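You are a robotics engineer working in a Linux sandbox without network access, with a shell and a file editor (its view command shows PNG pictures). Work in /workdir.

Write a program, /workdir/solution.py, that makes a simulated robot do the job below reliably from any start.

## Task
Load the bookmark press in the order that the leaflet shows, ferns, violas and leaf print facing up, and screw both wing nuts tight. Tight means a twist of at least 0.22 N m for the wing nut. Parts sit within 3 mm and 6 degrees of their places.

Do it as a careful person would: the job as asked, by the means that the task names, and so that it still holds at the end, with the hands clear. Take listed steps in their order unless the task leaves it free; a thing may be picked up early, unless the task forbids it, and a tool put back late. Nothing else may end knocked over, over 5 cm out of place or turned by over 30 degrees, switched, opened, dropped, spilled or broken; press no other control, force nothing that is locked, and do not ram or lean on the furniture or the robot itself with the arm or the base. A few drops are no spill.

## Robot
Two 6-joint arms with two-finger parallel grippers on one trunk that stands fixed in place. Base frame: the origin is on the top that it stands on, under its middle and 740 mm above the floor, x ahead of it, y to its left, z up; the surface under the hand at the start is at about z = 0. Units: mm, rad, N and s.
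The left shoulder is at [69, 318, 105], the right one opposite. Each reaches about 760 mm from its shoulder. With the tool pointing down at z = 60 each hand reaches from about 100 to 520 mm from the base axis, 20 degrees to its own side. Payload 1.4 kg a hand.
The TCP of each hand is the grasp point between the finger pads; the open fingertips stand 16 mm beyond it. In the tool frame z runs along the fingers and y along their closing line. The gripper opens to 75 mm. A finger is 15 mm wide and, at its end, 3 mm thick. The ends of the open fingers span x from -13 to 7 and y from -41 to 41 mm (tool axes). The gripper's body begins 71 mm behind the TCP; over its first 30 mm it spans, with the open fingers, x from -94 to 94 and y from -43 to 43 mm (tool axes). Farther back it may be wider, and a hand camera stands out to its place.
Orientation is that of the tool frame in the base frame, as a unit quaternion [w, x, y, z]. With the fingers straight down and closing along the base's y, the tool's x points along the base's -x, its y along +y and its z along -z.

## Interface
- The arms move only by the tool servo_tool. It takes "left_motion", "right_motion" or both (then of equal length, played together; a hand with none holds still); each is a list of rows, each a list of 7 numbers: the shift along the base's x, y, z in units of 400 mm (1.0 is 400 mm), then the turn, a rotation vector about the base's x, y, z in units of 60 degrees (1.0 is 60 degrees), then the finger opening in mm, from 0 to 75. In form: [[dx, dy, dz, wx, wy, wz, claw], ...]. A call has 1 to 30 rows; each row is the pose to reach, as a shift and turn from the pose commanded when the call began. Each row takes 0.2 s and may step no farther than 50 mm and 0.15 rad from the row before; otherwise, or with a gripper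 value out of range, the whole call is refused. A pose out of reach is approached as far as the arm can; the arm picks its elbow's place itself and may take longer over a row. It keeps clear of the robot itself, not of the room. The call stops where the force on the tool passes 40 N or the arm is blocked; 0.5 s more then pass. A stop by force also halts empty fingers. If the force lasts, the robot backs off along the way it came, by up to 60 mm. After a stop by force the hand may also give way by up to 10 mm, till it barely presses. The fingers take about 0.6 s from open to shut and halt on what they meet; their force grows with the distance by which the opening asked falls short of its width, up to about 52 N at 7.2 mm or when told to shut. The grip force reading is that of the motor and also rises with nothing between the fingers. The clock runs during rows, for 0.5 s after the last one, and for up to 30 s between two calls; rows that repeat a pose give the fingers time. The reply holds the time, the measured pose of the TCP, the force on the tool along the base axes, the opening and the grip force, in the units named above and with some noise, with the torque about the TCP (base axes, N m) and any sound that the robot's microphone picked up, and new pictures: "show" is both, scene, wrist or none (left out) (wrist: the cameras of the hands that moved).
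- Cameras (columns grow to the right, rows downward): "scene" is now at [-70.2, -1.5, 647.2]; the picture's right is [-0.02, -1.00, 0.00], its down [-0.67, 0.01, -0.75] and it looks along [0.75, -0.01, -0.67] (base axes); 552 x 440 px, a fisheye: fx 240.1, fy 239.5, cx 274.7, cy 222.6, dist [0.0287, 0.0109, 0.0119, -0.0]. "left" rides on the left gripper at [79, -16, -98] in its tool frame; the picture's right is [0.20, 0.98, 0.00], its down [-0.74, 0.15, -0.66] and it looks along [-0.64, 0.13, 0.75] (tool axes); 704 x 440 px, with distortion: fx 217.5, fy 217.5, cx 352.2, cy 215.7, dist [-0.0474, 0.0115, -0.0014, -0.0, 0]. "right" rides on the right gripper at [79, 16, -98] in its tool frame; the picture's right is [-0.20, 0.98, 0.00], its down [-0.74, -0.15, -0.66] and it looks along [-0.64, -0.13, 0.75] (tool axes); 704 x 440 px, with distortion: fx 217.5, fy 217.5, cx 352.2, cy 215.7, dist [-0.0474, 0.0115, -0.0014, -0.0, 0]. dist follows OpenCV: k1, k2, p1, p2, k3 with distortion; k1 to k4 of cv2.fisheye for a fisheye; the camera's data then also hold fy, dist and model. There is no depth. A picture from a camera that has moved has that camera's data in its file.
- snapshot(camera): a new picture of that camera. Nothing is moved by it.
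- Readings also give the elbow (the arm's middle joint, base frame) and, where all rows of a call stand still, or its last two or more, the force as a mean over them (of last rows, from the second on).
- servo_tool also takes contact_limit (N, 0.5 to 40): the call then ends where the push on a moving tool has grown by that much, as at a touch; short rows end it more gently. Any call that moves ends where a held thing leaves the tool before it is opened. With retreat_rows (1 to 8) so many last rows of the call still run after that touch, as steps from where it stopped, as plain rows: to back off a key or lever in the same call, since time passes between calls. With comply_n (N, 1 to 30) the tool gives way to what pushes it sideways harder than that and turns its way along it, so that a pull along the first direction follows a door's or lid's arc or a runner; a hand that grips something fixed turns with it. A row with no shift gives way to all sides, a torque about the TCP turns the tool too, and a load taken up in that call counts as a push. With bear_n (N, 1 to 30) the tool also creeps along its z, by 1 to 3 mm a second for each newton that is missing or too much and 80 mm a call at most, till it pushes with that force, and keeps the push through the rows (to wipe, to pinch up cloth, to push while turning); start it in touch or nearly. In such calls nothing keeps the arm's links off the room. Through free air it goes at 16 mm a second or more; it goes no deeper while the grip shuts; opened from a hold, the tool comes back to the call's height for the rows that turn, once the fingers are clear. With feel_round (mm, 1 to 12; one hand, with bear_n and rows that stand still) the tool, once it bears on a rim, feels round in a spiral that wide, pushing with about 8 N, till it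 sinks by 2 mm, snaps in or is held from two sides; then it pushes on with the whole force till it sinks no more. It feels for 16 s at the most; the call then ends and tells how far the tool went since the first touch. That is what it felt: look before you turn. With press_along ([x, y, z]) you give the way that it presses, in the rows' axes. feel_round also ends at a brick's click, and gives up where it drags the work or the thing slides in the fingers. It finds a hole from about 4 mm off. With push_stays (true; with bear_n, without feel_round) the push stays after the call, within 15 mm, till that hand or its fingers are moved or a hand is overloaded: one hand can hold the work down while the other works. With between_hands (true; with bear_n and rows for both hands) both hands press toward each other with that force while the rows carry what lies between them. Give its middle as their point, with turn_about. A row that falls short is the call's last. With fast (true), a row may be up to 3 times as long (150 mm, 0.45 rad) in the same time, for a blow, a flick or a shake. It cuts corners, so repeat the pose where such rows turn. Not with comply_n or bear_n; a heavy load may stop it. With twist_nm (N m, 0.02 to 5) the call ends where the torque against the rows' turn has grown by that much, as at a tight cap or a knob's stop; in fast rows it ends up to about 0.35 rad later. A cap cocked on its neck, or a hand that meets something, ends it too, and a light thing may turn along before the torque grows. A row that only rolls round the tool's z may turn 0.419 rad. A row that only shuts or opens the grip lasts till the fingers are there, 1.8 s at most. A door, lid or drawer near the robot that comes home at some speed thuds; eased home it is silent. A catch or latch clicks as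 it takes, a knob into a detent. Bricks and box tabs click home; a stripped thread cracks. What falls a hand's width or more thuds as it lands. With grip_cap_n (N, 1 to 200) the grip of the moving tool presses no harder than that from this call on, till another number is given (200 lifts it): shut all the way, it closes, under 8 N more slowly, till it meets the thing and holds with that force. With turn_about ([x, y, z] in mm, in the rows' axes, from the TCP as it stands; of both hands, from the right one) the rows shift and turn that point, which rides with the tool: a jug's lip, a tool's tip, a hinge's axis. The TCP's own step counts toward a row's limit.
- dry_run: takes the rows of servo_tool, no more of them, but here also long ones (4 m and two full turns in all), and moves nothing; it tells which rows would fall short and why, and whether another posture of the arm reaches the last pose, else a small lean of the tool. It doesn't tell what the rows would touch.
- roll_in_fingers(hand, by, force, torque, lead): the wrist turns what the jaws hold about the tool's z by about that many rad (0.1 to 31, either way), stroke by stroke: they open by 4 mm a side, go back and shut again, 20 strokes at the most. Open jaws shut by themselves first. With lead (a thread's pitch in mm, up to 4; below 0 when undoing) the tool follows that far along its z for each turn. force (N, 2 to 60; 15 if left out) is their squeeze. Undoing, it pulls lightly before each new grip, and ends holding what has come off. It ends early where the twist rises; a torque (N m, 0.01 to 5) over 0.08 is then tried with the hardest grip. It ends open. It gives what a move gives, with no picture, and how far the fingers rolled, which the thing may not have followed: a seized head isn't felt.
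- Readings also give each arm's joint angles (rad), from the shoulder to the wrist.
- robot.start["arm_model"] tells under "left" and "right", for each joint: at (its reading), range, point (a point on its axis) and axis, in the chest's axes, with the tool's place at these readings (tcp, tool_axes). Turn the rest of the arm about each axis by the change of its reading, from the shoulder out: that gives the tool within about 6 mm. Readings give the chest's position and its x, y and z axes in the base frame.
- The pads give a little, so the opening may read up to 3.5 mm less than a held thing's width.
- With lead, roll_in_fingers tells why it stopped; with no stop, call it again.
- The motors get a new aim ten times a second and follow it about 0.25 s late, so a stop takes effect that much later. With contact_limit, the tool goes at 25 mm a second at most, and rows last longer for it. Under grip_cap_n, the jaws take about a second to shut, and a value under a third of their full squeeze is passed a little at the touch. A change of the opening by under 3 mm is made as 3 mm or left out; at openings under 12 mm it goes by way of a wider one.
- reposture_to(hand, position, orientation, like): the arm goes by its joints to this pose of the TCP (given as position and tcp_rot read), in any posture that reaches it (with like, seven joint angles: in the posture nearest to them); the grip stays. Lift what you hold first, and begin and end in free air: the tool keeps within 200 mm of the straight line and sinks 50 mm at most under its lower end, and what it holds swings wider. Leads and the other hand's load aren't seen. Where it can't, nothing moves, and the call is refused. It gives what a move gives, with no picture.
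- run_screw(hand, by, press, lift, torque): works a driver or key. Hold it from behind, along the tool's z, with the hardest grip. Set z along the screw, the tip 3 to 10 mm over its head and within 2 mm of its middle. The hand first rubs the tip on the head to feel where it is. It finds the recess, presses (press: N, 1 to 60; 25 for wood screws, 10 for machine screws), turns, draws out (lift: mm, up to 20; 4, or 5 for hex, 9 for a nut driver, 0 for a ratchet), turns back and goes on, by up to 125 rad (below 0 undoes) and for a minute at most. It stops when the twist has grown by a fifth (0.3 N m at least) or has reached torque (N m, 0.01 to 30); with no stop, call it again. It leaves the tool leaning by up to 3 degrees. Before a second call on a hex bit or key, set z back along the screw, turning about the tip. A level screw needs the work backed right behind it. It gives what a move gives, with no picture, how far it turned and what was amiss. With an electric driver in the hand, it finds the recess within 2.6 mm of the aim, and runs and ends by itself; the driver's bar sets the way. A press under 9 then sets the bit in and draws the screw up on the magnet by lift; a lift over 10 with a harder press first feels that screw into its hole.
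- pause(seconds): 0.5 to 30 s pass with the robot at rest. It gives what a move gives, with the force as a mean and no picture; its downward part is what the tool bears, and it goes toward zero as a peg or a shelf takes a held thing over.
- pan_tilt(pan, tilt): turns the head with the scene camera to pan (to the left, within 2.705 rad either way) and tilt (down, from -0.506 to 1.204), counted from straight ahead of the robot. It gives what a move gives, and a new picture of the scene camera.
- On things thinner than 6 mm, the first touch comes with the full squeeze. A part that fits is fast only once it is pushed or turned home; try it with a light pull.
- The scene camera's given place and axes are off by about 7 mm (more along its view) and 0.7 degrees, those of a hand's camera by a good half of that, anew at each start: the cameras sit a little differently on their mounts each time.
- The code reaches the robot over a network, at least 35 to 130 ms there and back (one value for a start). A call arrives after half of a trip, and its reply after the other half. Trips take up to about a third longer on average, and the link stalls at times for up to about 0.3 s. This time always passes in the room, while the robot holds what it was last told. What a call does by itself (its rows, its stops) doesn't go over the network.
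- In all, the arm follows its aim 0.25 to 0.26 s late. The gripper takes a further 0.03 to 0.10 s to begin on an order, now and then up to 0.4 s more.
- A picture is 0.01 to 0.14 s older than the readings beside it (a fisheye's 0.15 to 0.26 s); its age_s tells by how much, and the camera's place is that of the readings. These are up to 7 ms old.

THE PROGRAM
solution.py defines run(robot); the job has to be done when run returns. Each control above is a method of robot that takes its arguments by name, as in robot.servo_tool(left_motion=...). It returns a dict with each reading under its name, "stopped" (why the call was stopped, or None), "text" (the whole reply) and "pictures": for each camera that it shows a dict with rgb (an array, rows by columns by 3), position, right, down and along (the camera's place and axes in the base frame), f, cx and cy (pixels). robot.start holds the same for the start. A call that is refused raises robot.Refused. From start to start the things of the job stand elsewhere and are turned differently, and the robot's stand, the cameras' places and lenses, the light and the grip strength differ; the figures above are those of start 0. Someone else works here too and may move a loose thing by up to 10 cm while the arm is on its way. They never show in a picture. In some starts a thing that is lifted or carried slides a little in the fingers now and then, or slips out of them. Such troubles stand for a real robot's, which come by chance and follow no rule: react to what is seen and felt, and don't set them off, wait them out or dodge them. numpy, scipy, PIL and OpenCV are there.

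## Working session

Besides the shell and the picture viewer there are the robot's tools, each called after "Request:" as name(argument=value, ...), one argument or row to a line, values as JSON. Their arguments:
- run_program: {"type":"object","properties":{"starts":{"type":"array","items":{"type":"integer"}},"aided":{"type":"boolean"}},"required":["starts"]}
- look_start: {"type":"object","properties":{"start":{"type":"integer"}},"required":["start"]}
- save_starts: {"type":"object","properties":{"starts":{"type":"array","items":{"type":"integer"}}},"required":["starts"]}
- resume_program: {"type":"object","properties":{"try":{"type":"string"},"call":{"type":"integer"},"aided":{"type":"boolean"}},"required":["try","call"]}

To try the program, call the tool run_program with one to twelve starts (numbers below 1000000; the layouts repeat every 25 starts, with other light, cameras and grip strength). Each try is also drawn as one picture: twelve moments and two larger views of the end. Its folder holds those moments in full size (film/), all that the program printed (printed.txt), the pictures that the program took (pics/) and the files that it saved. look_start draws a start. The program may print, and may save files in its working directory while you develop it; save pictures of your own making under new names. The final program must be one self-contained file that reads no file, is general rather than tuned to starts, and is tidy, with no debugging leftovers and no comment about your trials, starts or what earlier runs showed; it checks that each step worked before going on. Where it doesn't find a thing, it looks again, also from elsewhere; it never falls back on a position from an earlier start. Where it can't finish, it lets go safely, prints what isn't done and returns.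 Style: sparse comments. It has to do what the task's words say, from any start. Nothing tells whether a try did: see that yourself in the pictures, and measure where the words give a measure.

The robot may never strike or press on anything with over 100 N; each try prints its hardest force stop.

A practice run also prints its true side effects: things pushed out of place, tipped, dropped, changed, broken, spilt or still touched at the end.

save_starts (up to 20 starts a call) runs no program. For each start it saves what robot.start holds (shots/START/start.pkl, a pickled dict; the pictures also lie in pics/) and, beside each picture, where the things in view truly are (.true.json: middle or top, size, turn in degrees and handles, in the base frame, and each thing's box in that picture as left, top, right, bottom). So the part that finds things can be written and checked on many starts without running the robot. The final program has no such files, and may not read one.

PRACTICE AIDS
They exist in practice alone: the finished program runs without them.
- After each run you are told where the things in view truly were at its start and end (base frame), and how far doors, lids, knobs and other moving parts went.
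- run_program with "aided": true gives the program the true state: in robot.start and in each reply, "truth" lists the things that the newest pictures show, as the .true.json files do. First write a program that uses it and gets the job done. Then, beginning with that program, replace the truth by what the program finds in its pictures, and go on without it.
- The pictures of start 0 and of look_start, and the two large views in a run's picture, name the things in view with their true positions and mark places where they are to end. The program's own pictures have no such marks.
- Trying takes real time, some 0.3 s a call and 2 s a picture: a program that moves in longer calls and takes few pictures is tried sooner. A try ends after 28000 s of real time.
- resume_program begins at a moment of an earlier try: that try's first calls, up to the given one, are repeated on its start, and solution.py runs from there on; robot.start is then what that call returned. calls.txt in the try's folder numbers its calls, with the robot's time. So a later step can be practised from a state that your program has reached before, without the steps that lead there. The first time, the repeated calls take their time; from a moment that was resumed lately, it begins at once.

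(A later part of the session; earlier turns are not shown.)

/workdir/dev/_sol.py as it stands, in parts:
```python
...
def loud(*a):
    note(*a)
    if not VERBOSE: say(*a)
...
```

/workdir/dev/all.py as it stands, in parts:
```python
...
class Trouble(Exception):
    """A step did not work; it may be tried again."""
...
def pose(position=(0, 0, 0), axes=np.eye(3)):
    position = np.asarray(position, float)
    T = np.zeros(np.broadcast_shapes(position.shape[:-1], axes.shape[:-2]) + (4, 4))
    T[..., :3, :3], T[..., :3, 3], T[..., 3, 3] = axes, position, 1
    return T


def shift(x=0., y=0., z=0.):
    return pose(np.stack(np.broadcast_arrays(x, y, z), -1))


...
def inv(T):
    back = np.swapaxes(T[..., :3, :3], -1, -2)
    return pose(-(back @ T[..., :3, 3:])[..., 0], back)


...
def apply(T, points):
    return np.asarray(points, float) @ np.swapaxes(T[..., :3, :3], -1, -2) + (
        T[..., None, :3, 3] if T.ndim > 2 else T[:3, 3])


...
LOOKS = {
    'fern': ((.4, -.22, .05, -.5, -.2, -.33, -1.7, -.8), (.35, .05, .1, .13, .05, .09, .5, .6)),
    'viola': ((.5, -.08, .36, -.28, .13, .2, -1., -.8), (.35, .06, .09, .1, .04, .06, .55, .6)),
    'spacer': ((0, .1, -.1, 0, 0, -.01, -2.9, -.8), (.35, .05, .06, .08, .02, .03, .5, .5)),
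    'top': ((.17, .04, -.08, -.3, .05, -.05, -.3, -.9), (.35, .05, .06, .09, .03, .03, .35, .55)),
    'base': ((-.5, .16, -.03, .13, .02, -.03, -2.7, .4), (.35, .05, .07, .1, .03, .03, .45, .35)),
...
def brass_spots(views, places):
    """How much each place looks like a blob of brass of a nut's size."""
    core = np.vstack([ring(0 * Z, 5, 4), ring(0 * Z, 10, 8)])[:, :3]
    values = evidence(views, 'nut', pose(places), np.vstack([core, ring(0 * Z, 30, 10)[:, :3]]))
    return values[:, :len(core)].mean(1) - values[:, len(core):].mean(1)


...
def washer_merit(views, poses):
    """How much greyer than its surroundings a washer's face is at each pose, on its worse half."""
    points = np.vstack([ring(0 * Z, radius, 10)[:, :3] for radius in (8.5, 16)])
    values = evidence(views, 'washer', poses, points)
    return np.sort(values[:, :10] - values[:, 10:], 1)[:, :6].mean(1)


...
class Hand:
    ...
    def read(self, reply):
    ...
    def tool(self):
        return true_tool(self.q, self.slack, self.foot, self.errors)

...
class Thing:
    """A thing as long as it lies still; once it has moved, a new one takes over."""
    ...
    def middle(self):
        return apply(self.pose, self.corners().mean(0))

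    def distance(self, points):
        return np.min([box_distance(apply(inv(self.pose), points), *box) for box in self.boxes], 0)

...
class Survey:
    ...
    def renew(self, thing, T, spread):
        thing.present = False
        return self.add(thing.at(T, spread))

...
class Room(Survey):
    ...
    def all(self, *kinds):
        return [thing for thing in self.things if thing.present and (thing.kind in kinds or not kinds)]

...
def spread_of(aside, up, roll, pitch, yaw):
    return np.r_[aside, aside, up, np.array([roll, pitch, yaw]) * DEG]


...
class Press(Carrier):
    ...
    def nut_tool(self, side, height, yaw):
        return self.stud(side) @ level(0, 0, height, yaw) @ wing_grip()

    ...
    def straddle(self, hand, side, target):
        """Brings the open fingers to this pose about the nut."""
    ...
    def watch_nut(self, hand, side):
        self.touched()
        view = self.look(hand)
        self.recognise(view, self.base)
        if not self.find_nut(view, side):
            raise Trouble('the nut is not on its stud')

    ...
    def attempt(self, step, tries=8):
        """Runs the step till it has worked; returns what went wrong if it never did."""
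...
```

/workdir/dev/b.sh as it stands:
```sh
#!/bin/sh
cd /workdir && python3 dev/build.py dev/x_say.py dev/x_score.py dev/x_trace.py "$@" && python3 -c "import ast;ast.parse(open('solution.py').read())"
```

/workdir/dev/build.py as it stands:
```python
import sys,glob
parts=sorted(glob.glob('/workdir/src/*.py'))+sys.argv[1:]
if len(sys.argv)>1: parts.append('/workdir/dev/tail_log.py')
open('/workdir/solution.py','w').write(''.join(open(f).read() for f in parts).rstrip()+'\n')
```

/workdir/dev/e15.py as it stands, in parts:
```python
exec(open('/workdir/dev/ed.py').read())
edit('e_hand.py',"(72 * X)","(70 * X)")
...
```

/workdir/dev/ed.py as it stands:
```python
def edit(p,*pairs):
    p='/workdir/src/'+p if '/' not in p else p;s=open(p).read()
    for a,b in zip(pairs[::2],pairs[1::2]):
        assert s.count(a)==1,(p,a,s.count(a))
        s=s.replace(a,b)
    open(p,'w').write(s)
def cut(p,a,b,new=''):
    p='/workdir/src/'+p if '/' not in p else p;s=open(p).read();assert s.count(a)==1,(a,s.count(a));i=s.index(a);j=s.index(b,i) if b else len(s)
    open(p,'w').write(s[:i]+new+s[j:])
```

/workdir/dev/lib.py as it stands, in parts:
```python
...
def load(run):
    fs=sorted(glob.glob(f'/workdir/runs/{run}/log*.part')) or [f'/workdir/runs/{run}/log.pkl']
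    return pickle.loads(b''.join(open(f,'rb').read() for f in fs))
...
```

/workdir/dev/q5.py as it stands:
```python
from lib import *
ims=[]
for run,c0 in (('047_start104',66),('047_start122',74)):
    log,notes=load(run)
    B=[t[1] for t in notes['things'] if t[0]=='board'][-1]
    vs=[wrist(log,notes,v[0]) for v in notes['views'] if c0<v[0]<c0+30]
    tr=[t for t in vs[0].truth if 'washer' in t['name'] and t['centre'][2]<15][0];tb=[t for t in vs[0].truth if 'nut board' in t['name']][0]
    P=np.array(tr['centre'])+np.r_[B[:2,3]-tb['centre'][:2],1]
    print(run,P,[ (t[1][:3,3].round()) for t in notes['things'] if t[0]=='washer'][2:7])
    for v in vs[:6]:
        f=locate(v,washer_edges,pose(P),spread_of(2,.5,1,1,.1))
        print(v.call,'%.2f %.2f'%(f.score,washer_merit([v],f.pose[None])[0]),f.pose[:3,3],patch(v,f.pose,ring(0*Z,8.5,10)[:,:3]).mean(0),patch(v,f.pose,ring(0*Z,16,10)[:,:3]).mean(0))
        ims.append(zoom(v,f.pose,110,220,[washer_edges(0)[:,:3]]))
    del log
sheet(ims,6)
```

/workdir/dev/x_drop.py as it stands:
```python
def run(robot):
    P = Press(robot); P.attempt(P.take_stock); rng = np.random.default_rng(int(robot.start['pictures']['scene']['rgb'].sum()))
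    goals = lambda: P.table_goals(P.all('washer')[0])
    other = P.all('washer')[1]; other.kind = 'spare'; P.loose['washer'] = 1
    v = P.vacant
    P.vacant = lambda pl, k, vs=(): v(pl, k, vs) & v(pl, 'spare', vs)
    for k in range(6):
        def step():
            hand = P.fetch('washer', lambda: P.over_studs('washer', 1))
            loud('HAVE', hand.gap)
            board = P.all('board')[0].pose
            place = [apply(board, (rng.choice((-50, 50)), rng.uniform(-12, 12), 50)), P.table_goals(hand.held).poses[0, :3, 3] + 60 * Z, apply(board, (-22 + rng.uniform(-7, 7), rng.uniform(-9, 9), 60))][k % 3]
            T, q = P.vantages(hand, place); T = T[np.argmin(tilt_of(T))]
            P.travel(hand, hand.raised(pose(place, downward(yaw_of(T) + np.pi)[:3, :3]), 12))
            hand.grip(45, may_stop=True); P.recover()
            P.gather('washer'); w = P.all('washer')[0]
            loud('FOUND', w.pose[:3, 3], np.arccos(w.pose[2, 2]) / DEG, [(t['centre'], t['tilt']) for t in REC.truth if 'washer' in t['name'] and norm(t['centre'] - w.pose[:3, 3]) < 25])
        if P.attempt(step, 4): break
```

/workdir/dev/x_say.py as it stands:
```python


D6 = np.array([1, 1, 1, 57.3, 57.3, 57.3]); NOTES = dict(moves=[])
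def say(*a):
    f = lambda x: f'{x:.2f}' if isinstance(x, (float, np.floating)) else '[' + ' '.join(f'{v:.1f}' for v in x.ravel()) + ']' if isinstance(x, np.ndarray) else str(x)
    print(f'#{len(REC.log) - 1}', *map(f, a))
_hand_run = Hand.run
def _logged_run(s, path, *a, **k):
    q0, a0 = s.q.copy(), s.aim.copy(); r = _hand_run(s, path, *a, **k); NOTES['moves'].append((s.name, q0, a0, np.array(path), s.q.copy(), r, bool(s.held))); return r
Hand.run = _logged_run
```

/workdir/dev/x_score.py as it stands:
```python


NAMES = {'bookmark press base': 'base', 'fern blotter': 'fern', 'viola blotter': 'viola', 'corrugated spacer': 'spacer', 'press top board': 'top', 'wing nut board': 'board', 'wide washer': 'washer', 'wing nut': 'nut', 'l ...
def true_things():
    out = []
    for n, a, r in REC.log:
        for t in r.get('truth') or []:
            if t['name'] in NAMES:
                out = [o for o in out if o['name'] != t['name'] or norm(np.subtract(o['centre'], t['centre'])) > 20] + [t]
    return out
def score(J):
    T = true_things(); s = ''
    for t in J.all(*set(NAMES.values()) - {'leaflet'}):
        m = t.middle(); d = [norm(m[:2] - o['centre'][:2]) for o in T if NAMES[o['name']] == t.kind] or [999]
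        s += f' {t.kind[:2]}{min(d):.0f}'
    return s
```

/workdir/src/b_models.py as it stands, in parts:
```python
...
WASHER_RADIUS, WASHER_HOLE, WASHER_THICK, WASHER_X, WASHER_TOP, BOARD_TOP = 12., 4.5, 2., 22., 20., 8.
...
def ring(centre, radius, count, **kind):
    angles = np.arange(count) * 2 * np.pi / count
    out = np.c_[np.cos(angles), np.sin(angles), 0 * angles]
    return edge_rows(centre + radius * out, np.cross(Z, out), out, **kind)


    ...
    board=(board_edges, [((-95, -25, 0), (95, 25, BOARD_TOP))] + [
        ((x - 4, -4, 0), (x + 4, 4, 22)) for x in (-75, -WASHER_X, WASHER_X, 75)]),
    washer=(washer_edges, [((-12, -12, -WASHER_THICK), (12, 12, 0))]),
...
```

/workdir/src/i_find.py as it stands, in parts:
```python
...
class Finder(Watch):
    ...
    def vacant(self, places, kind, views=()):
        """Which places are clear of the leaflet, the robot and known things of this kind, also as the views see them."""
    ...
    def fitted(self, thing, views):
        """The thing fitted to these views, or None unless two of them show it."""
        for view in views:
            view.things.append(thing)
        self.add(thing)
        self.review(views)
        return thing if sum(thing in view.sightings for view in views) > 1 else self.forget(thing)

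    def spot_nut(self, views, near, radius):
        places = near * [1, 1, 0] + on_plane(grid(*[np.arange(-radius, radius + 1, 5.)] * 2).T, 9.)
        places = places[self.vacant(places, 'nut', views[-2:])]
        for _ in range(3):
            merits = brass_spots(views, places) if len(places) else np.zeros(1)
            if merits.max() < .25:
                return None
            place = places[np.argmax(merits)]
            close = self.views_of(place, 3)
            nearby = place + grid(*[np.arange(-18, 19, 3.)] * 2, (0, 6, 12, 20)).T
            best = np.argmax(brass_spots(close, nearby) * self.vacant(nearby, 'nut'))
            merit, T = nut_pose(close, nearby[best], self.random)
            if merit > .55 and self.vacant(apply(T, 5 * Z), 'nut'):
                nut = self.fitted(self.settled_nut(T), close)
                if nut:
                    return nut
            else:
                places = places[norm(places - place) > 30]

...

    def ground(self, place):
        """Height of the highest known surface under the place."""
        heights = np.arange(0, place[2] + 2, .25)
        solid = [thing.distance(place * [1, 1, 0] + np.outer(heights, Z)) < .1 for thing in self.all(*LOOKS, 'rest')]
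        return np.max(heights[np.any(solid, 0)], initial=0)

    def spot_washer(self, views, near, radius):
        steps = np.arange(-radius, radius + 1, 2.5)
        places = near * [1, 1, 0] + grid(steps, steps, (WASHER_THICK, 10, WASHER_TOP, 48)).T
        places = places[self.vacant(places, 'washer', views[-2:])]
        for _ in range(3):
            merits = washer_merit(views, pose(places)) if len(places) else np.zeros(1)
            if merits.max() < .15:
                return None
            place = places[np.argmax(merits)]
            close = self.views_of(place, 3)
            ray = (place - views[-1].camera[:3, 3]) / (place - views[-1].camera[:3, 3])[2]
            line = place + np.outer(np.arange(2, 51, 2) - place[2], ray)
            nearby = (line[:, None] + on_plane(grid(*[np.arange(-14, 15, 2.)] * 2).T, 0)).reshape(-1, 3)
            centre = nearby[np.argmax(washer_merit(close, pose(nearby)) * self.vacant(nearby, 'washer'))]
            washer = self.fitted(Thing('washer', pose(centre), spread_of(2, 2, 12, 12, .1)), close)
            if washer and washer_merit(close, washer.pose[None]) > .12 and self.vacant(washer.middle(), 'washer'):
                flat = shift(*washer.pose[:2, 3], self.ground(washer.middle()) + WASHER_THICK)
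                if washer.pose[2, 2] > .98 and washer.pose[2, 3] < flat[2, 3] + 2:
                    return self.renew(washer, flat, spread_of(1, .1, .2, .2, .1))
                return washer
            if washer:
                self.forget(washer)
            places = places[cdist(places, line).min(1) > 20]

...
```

View /workdir/a.png

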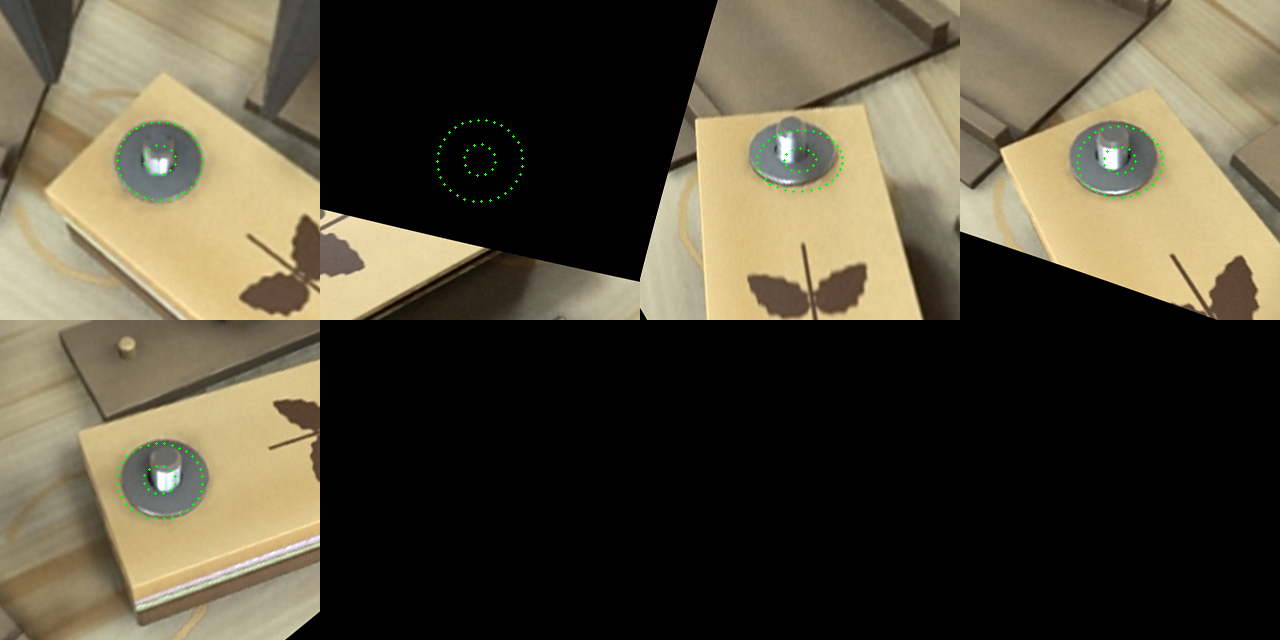

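```bash
cd /workdir/dev && sed -i "s/fs=sorted(glob.glob(f'\/workdir\/runs\/{run}\/log\*.part'))/fs=sorted(glob.glob(f'\/workdir\/runs\/{run}\/log*.part'),key=lambda f:(len(f),f))/" lib.py && ls ../runs/047_start104 | head -30 | tr '\n' ' '; python3 q5.py
```

```text
calls.txt film film.png log0.part log1.part log10.part log11.part log2.part log3.part log4.part log5.part log6.part log7.part log8.part log9.part pics printed.txt solution.py trace.txt 047_start104 [390.04  -6.09  10.  ] [array([386.,  -6.,   8.]), array([285.,  -5.,  46.]), array([507., -10.,  38.]), array([385.,  -5.,  10.]), array([310.,  97.,  20.])]
68 0.84 0.69 [389.8   -5.63   9.82] [ 4.95 -0.02 -0.  ] [ 4.55  0.14 -0.22]
70 0.65 0.59 [389.76  -5.95   9.73] [ 4.66 -0.01 -0.02] [ 4.62  0.14 -0.22]
72 0.48 0.51 [389.98  -5.89   9.93] [ 4.64 -0.01 -0.02] [ 4.6   0.12 -0.21]
74 0.84 0.41 [389.09  -5.54   9.94] [ 5.51 -0.02  0.01] [ 4.86  0.1  -0.15]
76 0.00 0.00 [390.04  -6.09  10.  ] [nan nan nan] [nan nan nan]
78 0.77 0.58 [389.75  -5.31   9.9 ] [ 4.57  0.03 -0.09] [ 4.21  0.17 -0.27]
047_start122 [332.47 -56.45  10.  ] [array([331., -55.,   8.]), array([392.,  81.,   6.]), array([447., -22.,  50.]), array([331., -55.,   8.]), array([202., -98.,  50.])]
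76 0.51 0.56 [331.59 -57.25   9.94] [ 4.58  0.07 -0.11] [ 4.45  0.2  -0.29]
78 0.77 0.67 [331.99 -55.72   9.74] [ 4.78  0.04 -0.06] [ 4.49  0.19 -0.27]
80 0.74 0.55 [331.48 -55.42   9.88] [ 4.7   0.08 -0.13] [ 4.46  0.21 -0.3 ]
82 0.96 0.74 [331.87 -55.46   9.91] [ 5.56 -0.   -0.  ] [ 4.6   0.17 -0.23]
85 0.91 0.63 [331.13 -55.98   9.94] [ 5.31  0.04 -0.03] [ 4.53  0.2  -0.23]
87 0.63 0.59 [331.69 -55.41   9.81] [ 4.59  0.09 -0.11] [ 4.47  0.23 -0.3 ]
```

View /workdir/a.png

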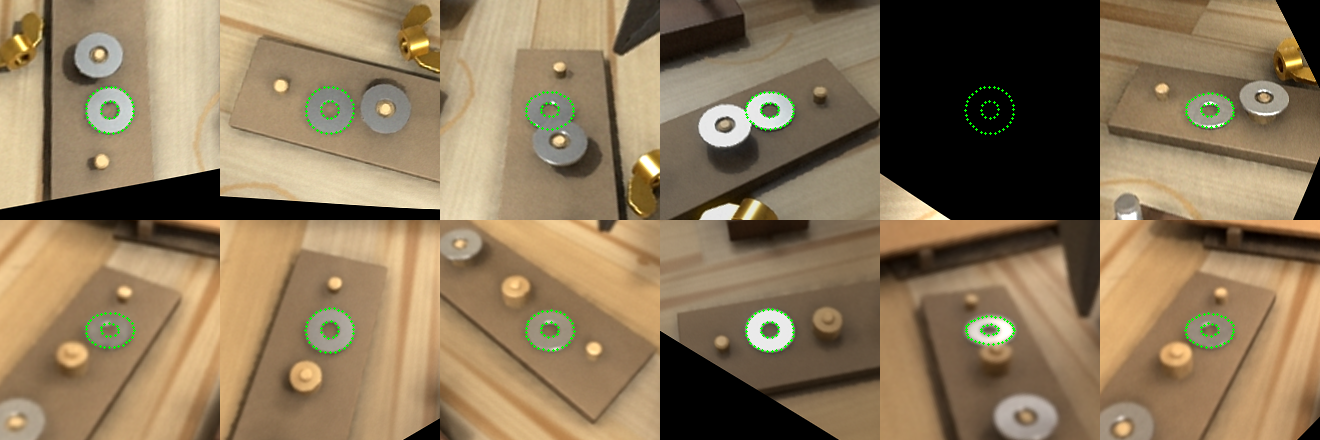

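```bash
cd /workdir && python3 - <<'E'
exec(open('/workdir/dev/ed.py').read())
edit('b_models.py',"""        ((x - 4, -4, 0), (x + 4, 4, 22)) for x in (-75, -WASHER_X, WASHER_X, 75)]),""",
"""        ((side * x - half, -half, 0), (side * x + half, half, top)) for side in (1, -1)
        for x, half, top in ((75, 4, 22), (WASHER_X, 4, 22), (WASHER_X, 7, WASHER_TOP - WASHER_THICK))]),""")
cut('i_find.py',"    def ground(","    def spot_washer",'''    def settled_washer(self, washer):
        """The washer, taken to lie flat on what is under it where it nearly does."""
        heights = np.arange(0, washer.pose[2, 3], .25)
        points = ring(washer.middle() * [1, 1, 0], 6.3, 5)[:, None, :3] + np.outer(heights, Z)
        solid = np.any([thing.distance(points) < .1 for thing in self.all(*LOOKS, 'rest')], 0)
        top = np.median(np.max(heights * solid, 1, initial=0)) + WASHER_THICK
        if washer.pose[2, 2] < .98 or washer.pose[2, 3] > top + 1.5:
            return washer
        return self.renew(washer, shift(*washer.pose[:2, 3], top), spread_of(1, .1, .2, .2, .1))

''')
cut('i_find.py',"            centre = nearby[np.argmax(washer_merit(close, pose(nearby)) *","            if washer:\n",'''            centre = nearby[np.argmax(washer_merit(close, pose(nearby)) + 9 * self.vacant(nearby, 'washer'))]
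            washer = self.fitted(Thing('washer', pose(centre), spread_of(2, 2, 12, 12, .1)), close)
            if washer and washer_merit(close, washer.pose[None])[0] > .12:
                return self.settled_washer(washer)
''')
edit('i_find.py',"brass_spots(close, nearby) * self.vacant(nearby, 'nut')","brass_spots(close, nearby) + self.vacant(nearby, 'nut')")
edit('/workdir/dev/x_drop.py',"P.attempt(step, 4)","P.attempt(step, 3) or len(REC.log) > 600","        def step():\n","        def step():\n            if len(REC.log) > 600: return\n")
E
dev/b.sh dev/x_drop.py; rm -rf runs/047*
```

```text
(no output)
```

Request:
run_program(
  starts=[120,104,122],
  aided=true,
)

```text
start 120: the program ran to its end; ended at 587 s after 307 calls; force stops 0; side effects: none; picture: runs/048_start120/film.png
truly, at the start (base frame, mm): bookmark press base middle [345.0, 225.0, 29.0], turned -143.0 degrees; fern blotter middle [532.0, 395.0, 18.0], turned -27.0 degrees; corrugated spacer middle [251.0, 69.0, 18.0], turned -57.0 degrees; viola blotter middle [495.0, 324.0, 18.0], turned -27.0 degrees; corrugated spacer middle [569.0, 466.0, 18.0], turned -27.0 degrees; press top board middle [166.0, 80.0, 22.0], turned -62.0 degrees; wide washer middle [411.0, 166.0, 19.0], turned -136.0 degrees; wide washer middle [379.0, 135.0, 19.0], turned -136.0 degrees; wing nut middle [400.0, 56.0, 9.0], turned 159.0 degrees; wing nut middle [231.0, 239.0, 9.0], turned -103.0 degrees; wing nut board middle [395.0, 151.0, 10.0], turned -136.0 degrees; blotter rest middle [532.0, 395.0, 8.0], turned -117.0 degrees; press board rest middle [218.0, 47.0, 8.0], turned -147.0 degrees; yard pilea middle [199.0, -475.0, 98.0], turned 153.0 degrees; leaflet middle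 [640.0, 36.0, 133.0], turned -134.0 degrees
truly, at the end (base frame, mm): bookmark press base middle [345.0, 225.0, 29.0], turned -143.0 degrees; fern blotter middle [532.0, 395.0, 18.0], turned -27.0 degrees; corrugated spacer middle [251.0, 69.0, 18.0], turned -57.0 degrees; viola blotter middle [495.0, 324.0, 18.0], turned -27.0 degrees; corrugated spacer middle [569.0, 466.0, 18.0], turned -27.0 degrees; press top board middle [166.0, 80.0, 22.0], turned -62.0 degrees; wide washer middle [343.0, 143.0, 6.0], turned -88.0 degrees; wing nut middle [400.0, 56.0, 9.0], turned 159.0 degrees; wing nut middle [231.0, 239.0, 9.0], turned -103.0 degrees; wing nut board middle [396.0, 149.0, 10.0], turned -135.0 degrees; press board rest middle [218.0, 47.0, 8.0], turned -147.0 degrees; leaflet middle [640.0, 36.0, 133.0], turned -134.0 degrees; blotter rest middle [532.0, 395.0, 8.0], turned -117.0 degrees; yard pilea middle [199.0, -475.0, 98.0], turned 153.0 degrees
#44 search spacer
#95 HAVE 21.80
#98 search washer
#106 FOUND [441.8 177.4 10.2] 0.00 [([434.0, 179.0, 9.0], 0)]
#116 HAVE 21.80
#120 search washer
#150 FOUND [373.0 403.7 2.0] 0.00 [([365.0, 405.0, 1.0], 0)]
#160 HAVE 21.40
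#164 search washer
#173 FOUND [404.1 98.8 2.0] 0.00 []
#184 HAVE 21.80
#188 search washer
#197 FOUND [374.5 105.4 10.2] 0.00 [([366.0, 107.0, 9.0], 180)]
#207 HAVE 23.50
#208 TROUBLE the arms are in each other's way travel/step/attempt/run/run
#230 HAVE 21.80
#231 TROUBLE the arms are in each other's way travel/step/attempt/run/run
#253 HAVE 21.80
#258 search washer
#282 FOUND [291.8 -104.0 2.0] 0.00 [([285.0, -102.0, 1.0], 180)]
#293 HAVE 21.80
#298 search washer
#307 FOUND [350.1 141.2 6.4] 24.36 [([343.0, 143.0, 6.0], 22)]
cpu 99 MB 606

start 104: the program crashed; ended at 252 s after 142 calls; force stops 0; side effects: yd washer is still touched; picture: runs/048_start104/film.png
truly, at the start (base frame, mm): bookmark press base middle [285.0, -94.0, 29.0], turned -93.0 degrees; fern blotter middle [232.0, 179.0, 18.0], turned -14.0 degrees; corrugated spacer middle [298.0, -289.0, 18.0], turned 9.0 degrees; viola blotter middle [212.0, 102.0, 18.0], turned -14.0 degrees; corrugated spacer middle [251.0, 257.0, 18.0], turned -14.0 degrees; press top board middle [238.0, -367.0, 20.0], turned -12.0 degrees; wide washer middle [388.0, -35.0, 19.0], turned -86.0 degrees; wide washer middle [391.0, -79.0, 19.0], turned -86.0 degrees; wing nut middle [190.0, -140.0, 9.0], turned 164.0 degrees; wing nut middle [433.0, -44.0, 9.0], turned 36.0 degrees; press board rest middle [304.0, -329.0, 8.0], turned -81.0 degrees; blotter rest middle [232.0, 179.0, 8.0], turned -104.0 degrees; wing nut board middle [389.0, -57.0, 10.0], turned -86.0 degrees; leaflet middle [615.0, -107.0, 133.0], turned -81.0 degrees; yard pothos middle [687.0, 505.0, 87.0], turned -95.0 degrees
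truly, at the end (base frame, mm): bookmark press base middle [285.0, -94.0, 29.0], turned -93.0 degrees; fern blotter middle [232.0, 179.0, 18.0], turned -14.0 degrees; corrugated spacer middle [298.0, -289.0, 18.0], turned 9.0 degrees; viola blotter middle [212.0, 102.0, 18.0], turned -14.0 degrees; corrugated spacer middle [251.0, 257.0, 18.0], turned -14.0 degrees; press top board middle [238.0, -367.0, 20.0], turned -12.0 degrees; wide washer middle [401.0, -206.0, 37.0], turned -58.0 degrees; wing nut middle [190.0, -140.0, 9.0], turned 164.0 degrees; wing nut middle [433.0, -44.0, 9.0], turned 36.0 degrees; wing nut board middle [389.0, -57.0, 10.0], turned -86.0 degrees; press board rest middle [304.0, -329.0, 8.0], turned -81.0 degrees; blotter rest middle [232.0, 179.0, 8.0], turned -104.0 degrees; leaflet middle [615.0, -107.0, 133.0], turned -81.0 degrees
#59 HAVE 22.20
#62 search washer
#86 FOUND [386.3 -0.4 9.8] 0.00 [([380.0, -9.0, 9.0], 0)]
#96 HAVE 23.20
#96 TROUBLE a pose is out of reach travel/step/attempt/run/run
#119 HAVE 22.20
#120 TROUBLE the arms are in each other's way travel/step/attempt/run/run
#142 HAVE 21.60
cpu 45 MB 475
Traceback (most recent call last):
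  File "solution.py", line 2500, in run
    try: _run(rec)
         ~~~~^^^^^
  File "solution.py", line 2477, in run
    if P.attempt(step, 3) or len(REC.log) > 600: break
       ~~~~~~~~~^^^^^^^^^
  File "solution.py", line 2337, in attempt
    return step()
  File "solution.py", line 2472, in step
    T, q = P.vantages(hand, place); T = T[np.argmin(tilt_of(T))]
                                          ~~~~~~~~~^^^^^^^^^^^^
ValueError: attempt to get argmin of an empty sequence

start 122: the program ran to its end; ended at 454 s after 219 calls; force stops 0; side effects: none; picture: runs/048_start122/film.png
truly, at the start (base frame, mm): bookmark press base middle [170.0, -30.0, 29.0], turned 176.0 degrees; fern blotter middle [304.0, 294.0, 18.0], turned -20.0 degrees; corrugated spacer middle [304.0, -173.0, 18.0], turned 6.0 degrees; viola blotter middle [277.0, 218.0, 18.0], turned -20.0 degrees; corrugated spacer middle [332.0, 369.0, 18.0], turned -20.0 degrees; press top board middle [375.0, -294.0, 20.0], turned -58.0 degrees; wing nut middle [399.0, 88.0, 8.0], turned -1.0 degrees; wing nut middle [445.0, 7.0, 9.0], turned 131.0 degrees; blotter rest middle [304.0, 294.0, 8.0], turned -110.0 degrees; press board rest middle [309.0, -212.0, 8.0], turned -84.0 degrees; wing nut board middle [346.0, -7.0, 10.0], turned -95.0 degrees; leaflet middle [598.0, -34.0, 133.0], turned -91.0 degrees; yard pothos middle [687.0, 605.0, 87.0], turned -95.0 degrees; yard pilea middle [677.0, -595.0, 98.0], turned -162.0 degrees
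truly, at the end (base frame, mm): bookmark press base middle [170.0, -30.0, 29.0], turned 176.0 degrees; fern blotter middle [304.0, 294.0, 18.0], turned -20.0 degrees; corrugated spacer middle [304.0, -173.0, 18.0], turned 6.0 degrees; viola blotter middle [277.0, 218.0, 18.0], turned -20.0 degrees; corrugated spacer middle [332.0, 369.0, 18.0], turned -20.0 degrees; press top board middle [375.0, -294.0, 20.0], turned -58.0 degrees; wide washer middle [353.0, 20.0, 19.0], turned -94.0 degrees; wide washer middle [331.0, -44.0, 9.0], turned -113.0 degrees; wing nut middle [403.0, 88.0, 8.0], turned -1.0 degrees; wing nut middle [445.0, 7.0, 9.0], turned 131.0 degrees; wing nut board middle [353.0, -1.0, 10.0], turned -93.0 degrees; blotter rest middle [304.0, 294.0, 8.0], turned -110.0 degrees; press board rest middle [309.0, -212.0, 8.0], turned -84.0 degrees; leaflet middle [598.0, -34.0, 133.0], turned -91.0 degrees; yard pothos middle [687.0, 605.0, 87.0], turned -95.0 degrees
#71 HAVE 22.40
#74 search washer
#82 FOUND [330.6 -54.9 9.8] 0.00 [([338.0, -56.0, 9.0], 0)]
#93 HAVE 21.80
#98 search washer
#128 FOUND [243.1 92.1 2.0] 0.00 [([252.0, 93.0, 1.0], 0)]
#140 HAVE 21.60
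#144 search washer
#152 FOUND [340.6 -25.8 19.8] 0.00 [([348.0, -26.0, 19.0], 0)]
#163 HAVE 23.30
#166 search washer
#174 FOUND [336.2 -58.3 9.8] 0.00 [([344.0, -58.0, 9.0], 0)]
#184 HAVE 23.00
#187 search washer
#196 FOUND [252.0 43.1 2.0] 0.00 [([260.0, 44.0, 1.0], 0)]
#207 HAVE 23.30
#211 search washer
#219 FOUND [322.9 -45.1 9.8] 0.00 [([331.0, -44.0, 9.0], 180)]
cpu 69 MB 566
```

```bash
cd /workdir && ls -d runs/04[345]* | wc -l; grep -H "TROUBLE" runs/04[345]*/trace.txt | grep -v "view_of\|tour\|uncover" | sed -e 's/runs\///; s/\/trace.txt//; s/the commanded pose is now the measured one//; s/the [a-z]* arm was stopped: stopped//; s/run\/_logged_run\///' | awk '!s[$0]++' | cut -c1-150 | grep -v "044_start117\|044_start121\|043_start114"; grep -H "search [a-mo-z]" runs/04[345]*/trace.txt | sed -e 's/runs\///; s/\/trace.txt//' | tr '\n' ';'
```

```text
23
043_start111:#98 TROUBLE  in row 7 (left hand): the held thing left the tool;  glide/pick_up/fetch
043_start111:#537 TROUBLE the fingers missed the nut pick_up/fetch/thread_on/start_nut/screw
043_start112:#87 TROUBLE  in row 7 (left hand): the held thing left the tool;  glide/pick_up/fetch
043_start112:#564 TROUBLE there is no place for the nut lay_aside/fetch/thread_on/start_nut/screw
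044_start120:#134 TROUBLE  in row 7 (left hand): the held thing left the tool;  glide/pick_up/fetch
044_start122:#190 TROUBLE  in row 6 (right hand): the held thing left the tool;  glide/pick_up/fetch
044_start122:#345 TROUBLE the nut does not go onto the studs thread_on/start_nut/screw/attempt/run
044_start122:#405 TROUBLE the nut does not go onto the studs thread_on/start_nut/screw/attempt/run
044_start122:#465 TROUBLE the nut is not on its stud watch_nut/run_down/screw/attempt/run
044_start122:#697 TROUBLE the nut is not on its stud watch_nut/run_down/screw/attempt/run
045_start120:#248 TROUBLE  in row 7 (left hand): the held thing left the tool;  glide/pick_up/fetch
045_start120:#255 TROUBLE the washer cannot be taken fetch/thread_on/add_washer/attempt/run
045_start121:#336 TROUBLE  in row 17 (left hand): the held thing left the tool;  drive/travel/view_press
045_start122:#116 TROUBLE  in row 7 (right hand): the held thing left the tool;  glide/pick_up/fetch
045_start122:#669 TROUBLE  in row 6 (left hand): the held thing left the tool;  glide/pick_up/fetch
043_start108:#51 search spacer;043_start108:#57 search top;043_start111:#99 search viola;043_start112:#88 search spacer;043_start113:#48 search spacer;043_start114:#151 search spacer;044_start107:#43 search spacer;044_start114:#171 search top;044_start117:#45 search spacer;044_start117:#93 search fern;044_start120:#41 search spacer;044_start120:#135 search viola;044_start121:#43 search top;044_start121:#281 search spacer;044_start122:#191 search top;044_start123:#35 search spacer;045_start117:#65 search spacer;045_start120:#43 search spacer;045_start120:#249 search washer;045_start122:#117 search spacer;
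```

```bash
cd /workdir && cat > dev/x_slip.py <<'E'

_plain = Hand.run
_RNG = np.random.default_rng(); _LEFT = [5]
def _slipping(s, path, opening=None, **k):
    path = list(path)
    if s.held and s.held.kind != 'base' and opening is None and _LEFT[0] and _RNG.random() < .006 * (len(path) + 2):
        _LEFT[0] -= 1
        _plain(s, path[:_RNG.integers(len(path)) + 1], rest=0)
        loud('DROP', s.held.kind, (s.tool() @ s.grasp)[:3, 3], apply(inv(J.all('base')[0].pose), (s.tool() @ s.grasp)[:3, 3]) if J.all('base') else '')
        _plain(s, [s.aim], s.gap + 8, may_stop=True); _plain(s, [s.aim], 0, may_stop=True)
        raise Trouble('test drop')
    if len(REC.log) > 1900: raise SystemExit
    return _plain(s, path, opening, **k)
Hand.run = _slipping
Press.run_down = lambda s, hand, side, last: (s.straddle(hand, side, s.nut_tool(side, s.nuts[side][0], last + .2 + (s.nuts[side][1] - last - .2) % np.pi)), s.watch_nut(hand, side))
Press.tighten = lambda *a: True
E
dev/b.sh dev/x_slip.py; rm -rf runs/048*
```

```text
(no output)
```

Request:
run_program(
  starts=[125,127,128,131,135],
  aided=true,
)

```text
start 125: the program ran to its end; ended at 682 s after 433 calls; force stops 0; side effects: none; picture: runs/049_start125/film.png
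truly, at the start (base frame, mm): bookmark press base middle [309.0, 313.0, 29.0], turned 97.0 degrees; fern blotter middle [498.0, 478.0, 18.0], turned -34.0 degrees; corrugated spacer middle [228.0, 100.0, 18.0], turned -48.0 degrees; viola blotter middle [453.0, 412.0, 18.0], turned -34.0 degrees; corrugated spacer middle [543.0, 545.0, 18.0], turned -34.0 degrees; press top board middle [168.0, 47.0, 22.0], turned -48.0 degrees; wide washer middle [397.0, 204.0, 19.0], turned -133.0 degrees; wing nut middle [388.0, 46.0, 9.0], turned 154.0 degrees; wing nut middle [542.0, 180.0, 9.0], turned 72.0 degrees; yard pilea middle [199.0, -475.0, 98.0], turned 153.0 degrees; blotter rest middle [498.0, 478.0, 8.0], turned -124.0 degrees; leaflet middle [587.0, -29.0, 133.0], turned -131.0 degrees; press board rest middle [198.0, 74.0, 8.0], turned -138.0 degrees
truly, at the end (base frame, mm): bookmark press base middle [311.0, 312.0, 29.0], turned 97.0 degrees; fern blotter middle [311.0, 312.0, 20.0], turned -83.0 degrees; corrugated spacer middle [311.0, 313.0, 24.0], turned -83.0 degrees; viola blotter middle [311.0, 312.0, 28.0], turned -83.0 degrees; corrugated spacer middle [311.0, 312.0, 32.0], turned 98.0 degrees; press top board middle [311.0, 312.0, 40.0], turned -82.0 degrees; wide washer middle [321.0, 231.0, 47.0], turned 120.0 degrees; wing nut middle [300.0, 394.0, 65.0], turned -169.0 degrees; wing nut middle [321.0, 231.0, 65.0], turned 156.0 degrees; wing nut board middle [382.0, 188.0, 10.0], turned -133.0 degrees; yard pilea middle [199.0, -475.0, 98.0], turned 153.0 degrees; blotter rest middle [498.0, 478.0, 8.0], turned -124.0 degrees; press board rest middle [198.0, 74.0, 8.0], turned -138.0 degrees; leaflet middle [587.0, -29.0, 133.0], turned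 -131.0 degrees
#114 DROP viola [321.0 321.4 37.4] [-0.8 0.9 37.5]
#116 TROUBLE test drop _slipping/glide/nudge/drop_on/lay
#119 search viola
#247 search nut
#271 DROP nut [356.1 533.3 9.5] [203.2 -68.0 10.3]
#273 TROUBLE test drop _slipping/creep/set_down/lay_aside/fetch
#288 search nut
#329 DROP nut [269.8 466.1 22.8] [151.3 29.3 22.7]
#331 TROUBLE test drop _slipping/glide/pick_up/fetch/thread_on
#334 search nut
#371 search nut
#392 DROP nut [412.2 235.4 83.2] [-98.9 -75.5 83.1]
#394 TROUBLE test drop _slipping/drive/travel/view_press/thread_on
#395 search nut
The press is loaded and both wing nuts are tight.
cpu 82 MB 583

start 127: the program ran to its end; ended at 787 s after 489 calls; force stops 0; side effects: none; picture: runs/049_start127/film.png
truly, at the start (base frame, mm): bookmark press base middle [189.0, -216.0, 29.0], turned 103.0 degrees; fern blotter middle [245.0, 45.0, 18.0], turned 3.0 degrees; corrugated spacer middle [305.0, -417.0, 18.0], turned 32.0 degrees; viola blotter middle [248.0, -34.0, 18.0], turned 3.0 degrees; corrugated spacer middle [241.0, 125.0, 18.0], turned 3.0 degrees; press top board middle [348.0, -485.0, 22.0], turned 32.0 degrees; wide washer middle [316.0, -207.0, 19.0], turned -74.0 degrees; wide washer middle [328.0, -249.0, 19.0], turned -74.0 degrees; wing nut middle [447.0, -134.0, 9.0], turned -113.0 degrees; wing nut middle [459.0, -214.0, 9.0], turned -142.0 degrees; wing nut board middle [322.0, -228.0, 10.0], turned -74.0 degrees; press board rest middle [326.0, -451.0, 8.0], turned -58.0 degrees; leaflet middle [613.0, -171.0, 133.0], turned -90.0 degrees; yard pothos middle [687.0, 405.0, 87.0], turned -95.0 degrees; blotter rest middle [245.0, 45.0, 8.0], turned -87.0 degrees
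truly, at the end (base frame, mm): bookmark press base middle [220.0, -221.0, 29.0], turned 111.0 degrees; fern blotter middle [221.0, -221.0, 20.0], turned 111.0 degrees; corrugated spacer middle [220.0, -220.0, 24.0], turned 111.0 degrees; viola blotter middle [220.0, -220.0, 28.0], turned 111.0 degrees; corrugated spacer middle [220.0, -220.0, 32.0], turned -69.0 degrees; press top board middle [220.0, -220.0, 40.0], turned 111.0 degrees; wide washer middle [190.0, -145.0, 47.0], turned 29.0 degrees; wide washer middle [250.0, -297.0, 47.0], turned 24.0 degrees; wing nut middle [190.0, -144.0, 65.0], turned 39.0 degrees; wing nut middle [249.0, -297.0, 65.0], turned -10.0 degrees; wing nut board middle [322.0, -229.0, 10.0], turned -74.0 degrees; press board rest middle [326.0, -451.0, 8.0], turned -58.0 degrees; blotter rest middle [245.0, 45.0, 8.0], turned -87.0 degrees; yard pothos middle [687.0, 405.0, 87.0], turned -95.0 degrees; leaflet middle [613.0, -171.0, 133.0], turned -90.0 degrees
#64 moved press [-12.5 -25.0 0.2 0.1 0.1 7.7]
#220 DROP washer [191.0 -138.8 74.4] [80.6 -5.5 74.3]
#222 TROUBLE test drop _slipping/glide/creep/thread_on/lay
#225 search washer
#266 DROP washer [215.0 -331.0 87.8] [-107.7 41.0 87.8]
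#268 TROUBLE test drop _slipping/drive/travel/view_press/thread_on
#269 search washer
#292 DROP washer [256.3 -268.4 72.1] [-63.7 -19.8 72.1]
#294 TROUBLE test drop _slipping/glide/creep/thread_on/lay
#295 search washer
#344 DROP nut [439.3 -296.6 3.2] [-155.3 -180.8 3.3]
#346 TROUBLE test drop _slipping/creep/set_down/lay_aside/fetch
#352 DROP nut [370.3 -91.5 42.9] [60.9 -188.6 42.9]
#354 TROUBLE test drop _slipping/glide/creep/set_down/lay_aside
#354 search nut
#385 search nut
#442 search nut
The press is loaded and both wing nuts are tight.
cpu 112 MB 624

start 128: the program ran to its end; ended at 920 s after 492 calls; force stops 0; side effects: none; picture: runs/049_start128/film.png
truly, at the start (base frame, mm): bookmark press base middle [253.0, 282.0, 29.0], turned 176.0 degrees; fern blotter middle [435.0, 434.0, 18.0], turned -38.0 degrees; corrugated spacer middle [248.0, 83.0, 18.0], turned -56.0 degrees; viola blotter middle [386.0, 371.0, 18.0], turned -38.0 degrees; corrugated spacer middle [484.0, 497.0, 18.0], turned -38.0 degrees; press top board middle [209.0, 32.0, 22.0], turned -51.0 degrees; wide washer middle [450.0, 159.0, 19.0], turned -113.0 degrees; wide washer middle [433.0, 119.0, 19.0], turned -113.0 degrees; wing nut middle [514.0, 201.0, 9.0], turned 50.0 degrees; wing nut middle [123.0, -17.0, 9.0], turned 31.0 degrees; blotter rest middle [435.0, 434.0, 8.0], turned -128.0 degrees; wing nut board middle [442.0, 139.0, 10.0], turned -113.0 degrees; press board rest middle [215.0, 60.0, 8.0], turned -146.0 degrees; leaflet middle [616.0, 7.0, 133.0], turned -137.0 degrees; yard pilea middle [199.0, -475.0, 98.0], turned 153.0 degrees
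truly, at the end (base frame, mm): bookmark press base middle [299.0, 320.0, 29.0], turned 142.0 degrees; fern blotter middle [298.0, 320.0, 23.0], turned -38.0 degrees; corrugated spacer middle [299.0, 319.0, 27.0], turned -38.0 degrees; viola blotter middle [346.0, 336.0, 12.0], turned -38.0 degrees; corrugated spacer middle [486.0, 500.0, 18.0], turned -38.0 degrees; press top board middle [209.0, 32.0, 22.0], turned -51.0 degrees; wide washer middle [450.0, 159.0, 19.0], turned -113.0 degrees; wide washer middle [433.0, 119.0, 19.0], turned -113.0 degrees; wing nut middle [514.0, 201.0, 9.0], turned 50.0 degrees; wing nut middle [123.0, -17.0, 9.0], turned 31.0 degrees; press board rest middle [215.0, 60.0, 8.0], turned -146.0 degrees; blotter rest middle [437.0, 437.0, 8.0], turned -128.0 degrees; wing nut board middle [442.0, 139.0, 10.0], turned -113.0 degrees; leaflet middle [616.0, 7.0, 133.0], turned -137.0 degrees; yard pilea middle [199.0, -475.0, 98.0], turned 153.0 degrees
#68 moved press [-37.0 -35.4 0.3 -0.3 0.1 -28.9]
#79 DROP fern [373.5 396.9 80.3] [-20.2 -109.5 79.9]
#81 TROUBLE test drop _slipping/drive/travel/view_press/thread_on
#82 search fern
#103 DROP fern [296.8 315.0 68.1] [-0.7 0.7 68.1]
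#105 TROUBLE test drop _slipping/creep/thread_on/lay/attempt
#106 search fern
#167 DROP fern [297.1 318.5 56.3] [0.1 -1.0 56.3]
#169 TROUBLE test drop _slipping/glide/nudge/thread_on/lay
#170 search fern
#236 TROUBLE the fern does not go onto the studs thread_on/lay/attempt/run/run
#238 TROUBLE there is no place for the fern lay_aside/recover/attempt/run/run
#238 search fern
#245 DROP fern [285.4 207.8 158.5] [-55.7 99.7 158.7]
#263 DROP fern [286.2 194.6 40.6] [-64.9 110.5 40.8]
#265 TROUBLE test drop _slipping/drive/travel/pick_up/fetch
#334 search viola
#341 drag viola False
#341 TROUBLE the viola cannot be taken fetch/thread_on/lay/attempt/run
#341 search viola
#347 drag viola False
#347 TROUBLE the viola cannot be taken fetch/thread_on/lay/attempt/run
#347 search viola
#369 drag viola False
#369 TROUBLE the viola cannot be taken fetch/thread_on/lay/attempt/run
#369 search viola
#414 drag viola False
#414 TROUBLE the viola cannot be taken fetch/thread_on/lay/attempt/run
#414 search viola
#420 drag viola False
#420 TROUBLE the viola cannot be taken fetch/thread_on/lay/attempt/run
#420 search viola
#471 TROUBLE a viola cannot be found search/gather/lay/attempt/run
#471 search viola
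#477 drag viola False
#477 TROUBLE the viola cannot be taken fetch/thread_on/lay/attempt/run
#477 search viola
#490 drag viola False
#490 TROUBLE the viola cannot be taken fetch/thread_on/lay/attempt/run
Stopped because the viola cannot be taken. Not done: lay on the viola, lay on the spacer, lay on the top, put on a washer, put on a washer, screw a wing nut tight, screw a wing nut tight, put the press back.
cpu 178 MB 794

start 131: the program ran to its end; ended at 802 s after 470 calls; force stops 0; side effects: none; picture: runs/049_start131/film.png
truly, at the start (base frame, mm): bookmark press base middle [345.0, 234.0, 29.0], turned -125.0 degrees; fern blotter middle [532.0, 443.0, 18.0], turned -58.0 degrees; corrugated spacer middle [261.0, 11.0, 18.0], turned -51.0 degrees; viola blotter middle [464.0, 400.0, 18.0], turned -58.0 degrees; corrugated spacer middle [600.0, 485.0, 18.0], turned -58.0 degrees; press top board middle [158.0, 34.0, 18.0], turned -57.0 degrees; wide washer middle [415.0, 182.0, 19.0], turned -135.0 degrees; wide washer middle [384.0, 151.0, 19.0], turned -135.0 degrees; wing nut middle [418.0, 77.0, 9.0], turned -159.0 degrees; wing nut board middle [400.0, 166.0, 10.0], turned -135.0 degrees; blotter rest middle [532.0, 443.0, 8.0], turned -148.0 degrees; press board rest middle [230.0, -14.0, 8.0], turned -141.0 degrees; yard pilea middle [199.0, -475.0, 98.0], turned 153.0 degrees; leaflet middle [648.0, 47.0, 133.0], turned -144.0 degrees
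truly, at the end (base frame, mm): bookmark press base middle [345.0, 235.0, 29.0], turned -127.0 degrees; fern blotter middle [345.0, 235.0, 20.0], turned -126.0 degrees; corrugated spacer middle [345.0, 234.0, 24.0], turned 54.0 degrees; viola blotter middle [345.0, 234.0, 28.0], turned 54.0 degrees; corrugated spacer middle [345.0, 234.0, 32.0], turned 54.0 degrees; press top board middle [344.0, 234.0, 40.0], turned 53.0 degrees; wide washer middle [296.0, 169.0, 47.0], turned -100.0 degrees; wide washer middle [296.0, 169.0, 49.0], turned 57.0 degrees; wing nut middle [394.0, 300.0, 65.0], turned -8.0 degrees; wing nut middle [296.0, 169.0, 65.0], turned 141.0 degrees; wing nut board middle [398.0, 167.0, 10.0], turned -135.0 degrees; yard pilea middle [199.0, -475.0, 98.0], turned 153.0 degrees; press board rest middle [230.0, -14.0, 8.0], turned -141.0 degrees; blotter rest middle [532.0, 443.0, 8.0], turned -148.0 degrees
#56 search spacer
#92 DROP fern [355.0 245.4 70.9] [0.1 0.8 70.6]
#94 TROUBLE test drop _slipping/glide/creep/thread_on/lay
#95 search fern
#155 TROUBLE a pose is out of reach glide/creep/pick_up/fetch/thread_on
#249 DROP washer [307.3 177.3 62.7] [-82.9 0.8 62.7]
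#251 TROUBLE test drop _slipping/creep/thread_on/lay/attempt
#254 search washer
#339 DROP nut [435.2 96.9 53.3] [-76.7 -152.1 53.3]
#341 TROUBLE test drop _slipping/drive/travel/set_down/lay_aside
#342 search nut
#374 search nut
#433 search nut
The press is loaded and both wing nuts are tight.
cpu 120 MB 617

start 135: the program ran to its end; ended at 1738 s after 945 calls; force stops 0; side effects: none; picture: runs/049_start135/film.png
truly, at the start (base frame, mm): bookmark press base middle [295.0, -263.0, 29.0], turned -90.0 degrees; fern blotter middle [352.0, -21.0, 18.0], turned -3.0 degrees; corrugated spacer middle [194.0, -470.0, 18.0], turned 23.0 degrees; viola blotter middle [348.0, -101.0, 18.0], turned -3.0 degrees; corrugated spacer middle [356.0, 59.0, 18.0], turned -3.0 degrees; press top board middle [318.0, -542.0, 16.0], turned 38.0 degrees; wide washer middle [397.0, -321.0, 19.0], turned -91.0 degrees; wide washer middle [397.0, -365.0, 19.0], turned -91.0 degrees; wing nut middle [414.0, -245.0, 15.0], turned -114.0 degrees; wing nut board middle [397.0, -343.0, 10.0], turned -91.0 degrees; leaflet middle [635.0, -288.0, 133.0], turned -88.0 degrees; yard pothos middle [687.0, 305.0, 87.0], turned -95.0 degrees; blotter rest middle [352.0, -21.0, 8.0], turned -93.0 degrees; press board rest middle [210.0, -507.0, 8.0], turned -67.0 degrees
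truly, at the end (base frame, mm): bookmark press base middle [406.0, -697.0, 29.0], turned -97.0 degrees; fern blotter middle [406.0, -696.0, 20.0], turned 83.0 degrees; corrugated spacer middle [406.0, -696.0, 24.0], turned 83.0 degrees; viola blotter middle [406.0, -696.0, 28.0], turned 83.0 degrees; corrugated spacer middle [406.0, -696.0, 32.0], turned 83.0 degrees; press top board middle [406.0, -696.0, 40.0], turned 83.0 degrees; wide washer middle [416.0, -615.0, 47.0], turned -108.0 degrees; wide washer middle [397.0, -777.0, 47.0], turned -43.0 degrees; wing nut middle [416.0, -615.0, 65.0], turned -169.0 degrees; wing nut middle [396.0, -778.0, 65.0], turned -33.0 degrees; press board rest middle [208.0, -507.0, 8.0], turned -67.0 degrees; blotter rest middle [352.0, -21.0, 8.0], turned -93.0 degrees; wing nut board middle [462.0, -484.0, 10.0], turned -132.0 degrees; yard pothos middle [687.0, 305.0, 87.0], turned -95.0 degrees; leaflet middle [635.0, -288.0, 133.0], turned -88.0 degrees
#45 search top
#155 DROP spacer [269.6 -277.3 89.5] [-14.5 33.1 89.5]
#157 TROUBLE test drop _slipping/drive/travel/view_press/thread_on
#158 search spacer
#177 drag spacer True
#181 drag spacer True
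#185 search spacer
#189 drag spacer True
#200 drag spacer True
#212 drag spacer True
#253 TROUBLE the right arm was stopped: stopped in row 6 (right hand): the held thing left the tool; the commanded pose is now the measured one run/_logged_run/_slipping/drive/travel
#254 search top
#327 DROP washer [305.4 -343.1 62.8] [-81.4 0.1 62.8]
#329 TROUBLE test drop _slipping/creep/thread_on/lay/attempt
#332 search washer
#347 search nut
#378 search nut
#397 DROP nut [375.6 -209.7 71.5] [50.2 -73.2 71.6]
#399 TROUBLE test drop _slipping/drive/travel/view_press/thread_on
#400 search nut
#451 DROP nut [238.1 35.2 16.9] [297.8 57.9 17.6]
#453 TROUBLE test drop _slipping/glide/creep/set_down/lay_aside
#456 search nut
#492 search nut
#522 DROP nut [306.6 -343.4 57.3] [-81.6 -2.2 57.1]
#524 TROUBLE test drop _slipping/glide/nudge/thread_on/start_nut
#527 TROUBLE the right arm was stopped: stopped in row 24 (right hand): the held thing left the tool; the commanded pose is now the measured one run/_logged_run/_slipping/drive/travel
#527 search nut
#532 TROUBLE the right arm was stopped: stopped in row 9 (right hand): the held thing left the tool; the commanded pose is now the measured one run/_logged_run/_slipping/drive/travel
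#596 TROUBLE a nut cannot be found search/gather/fetch/thread_on/start_nut
#597 search nut
#682 TROUBLE a nut cannot be found search/gather/fetch/thread_on/start_nut
#682 search nut
#765 TROUBLE a nut cannot be found search/gather/fetch/thread_on/start_nut
#765 search nut
#828 TROUBLE a nut cannot be found search/gather/fetch/thread_on/start_nut
#828 search nut
#874 TROUBLE a nut cannot be found search/gather/fetch/thread_on/start_nut
#874 search nut
#943 TROUBLE a nut cannot be found search/gather/fetch/thread_on/start_nut
Stopped because a nut cannot be found. Not done: screw a wing nut tight, put the press back.
cpu 236 MB 1086
```

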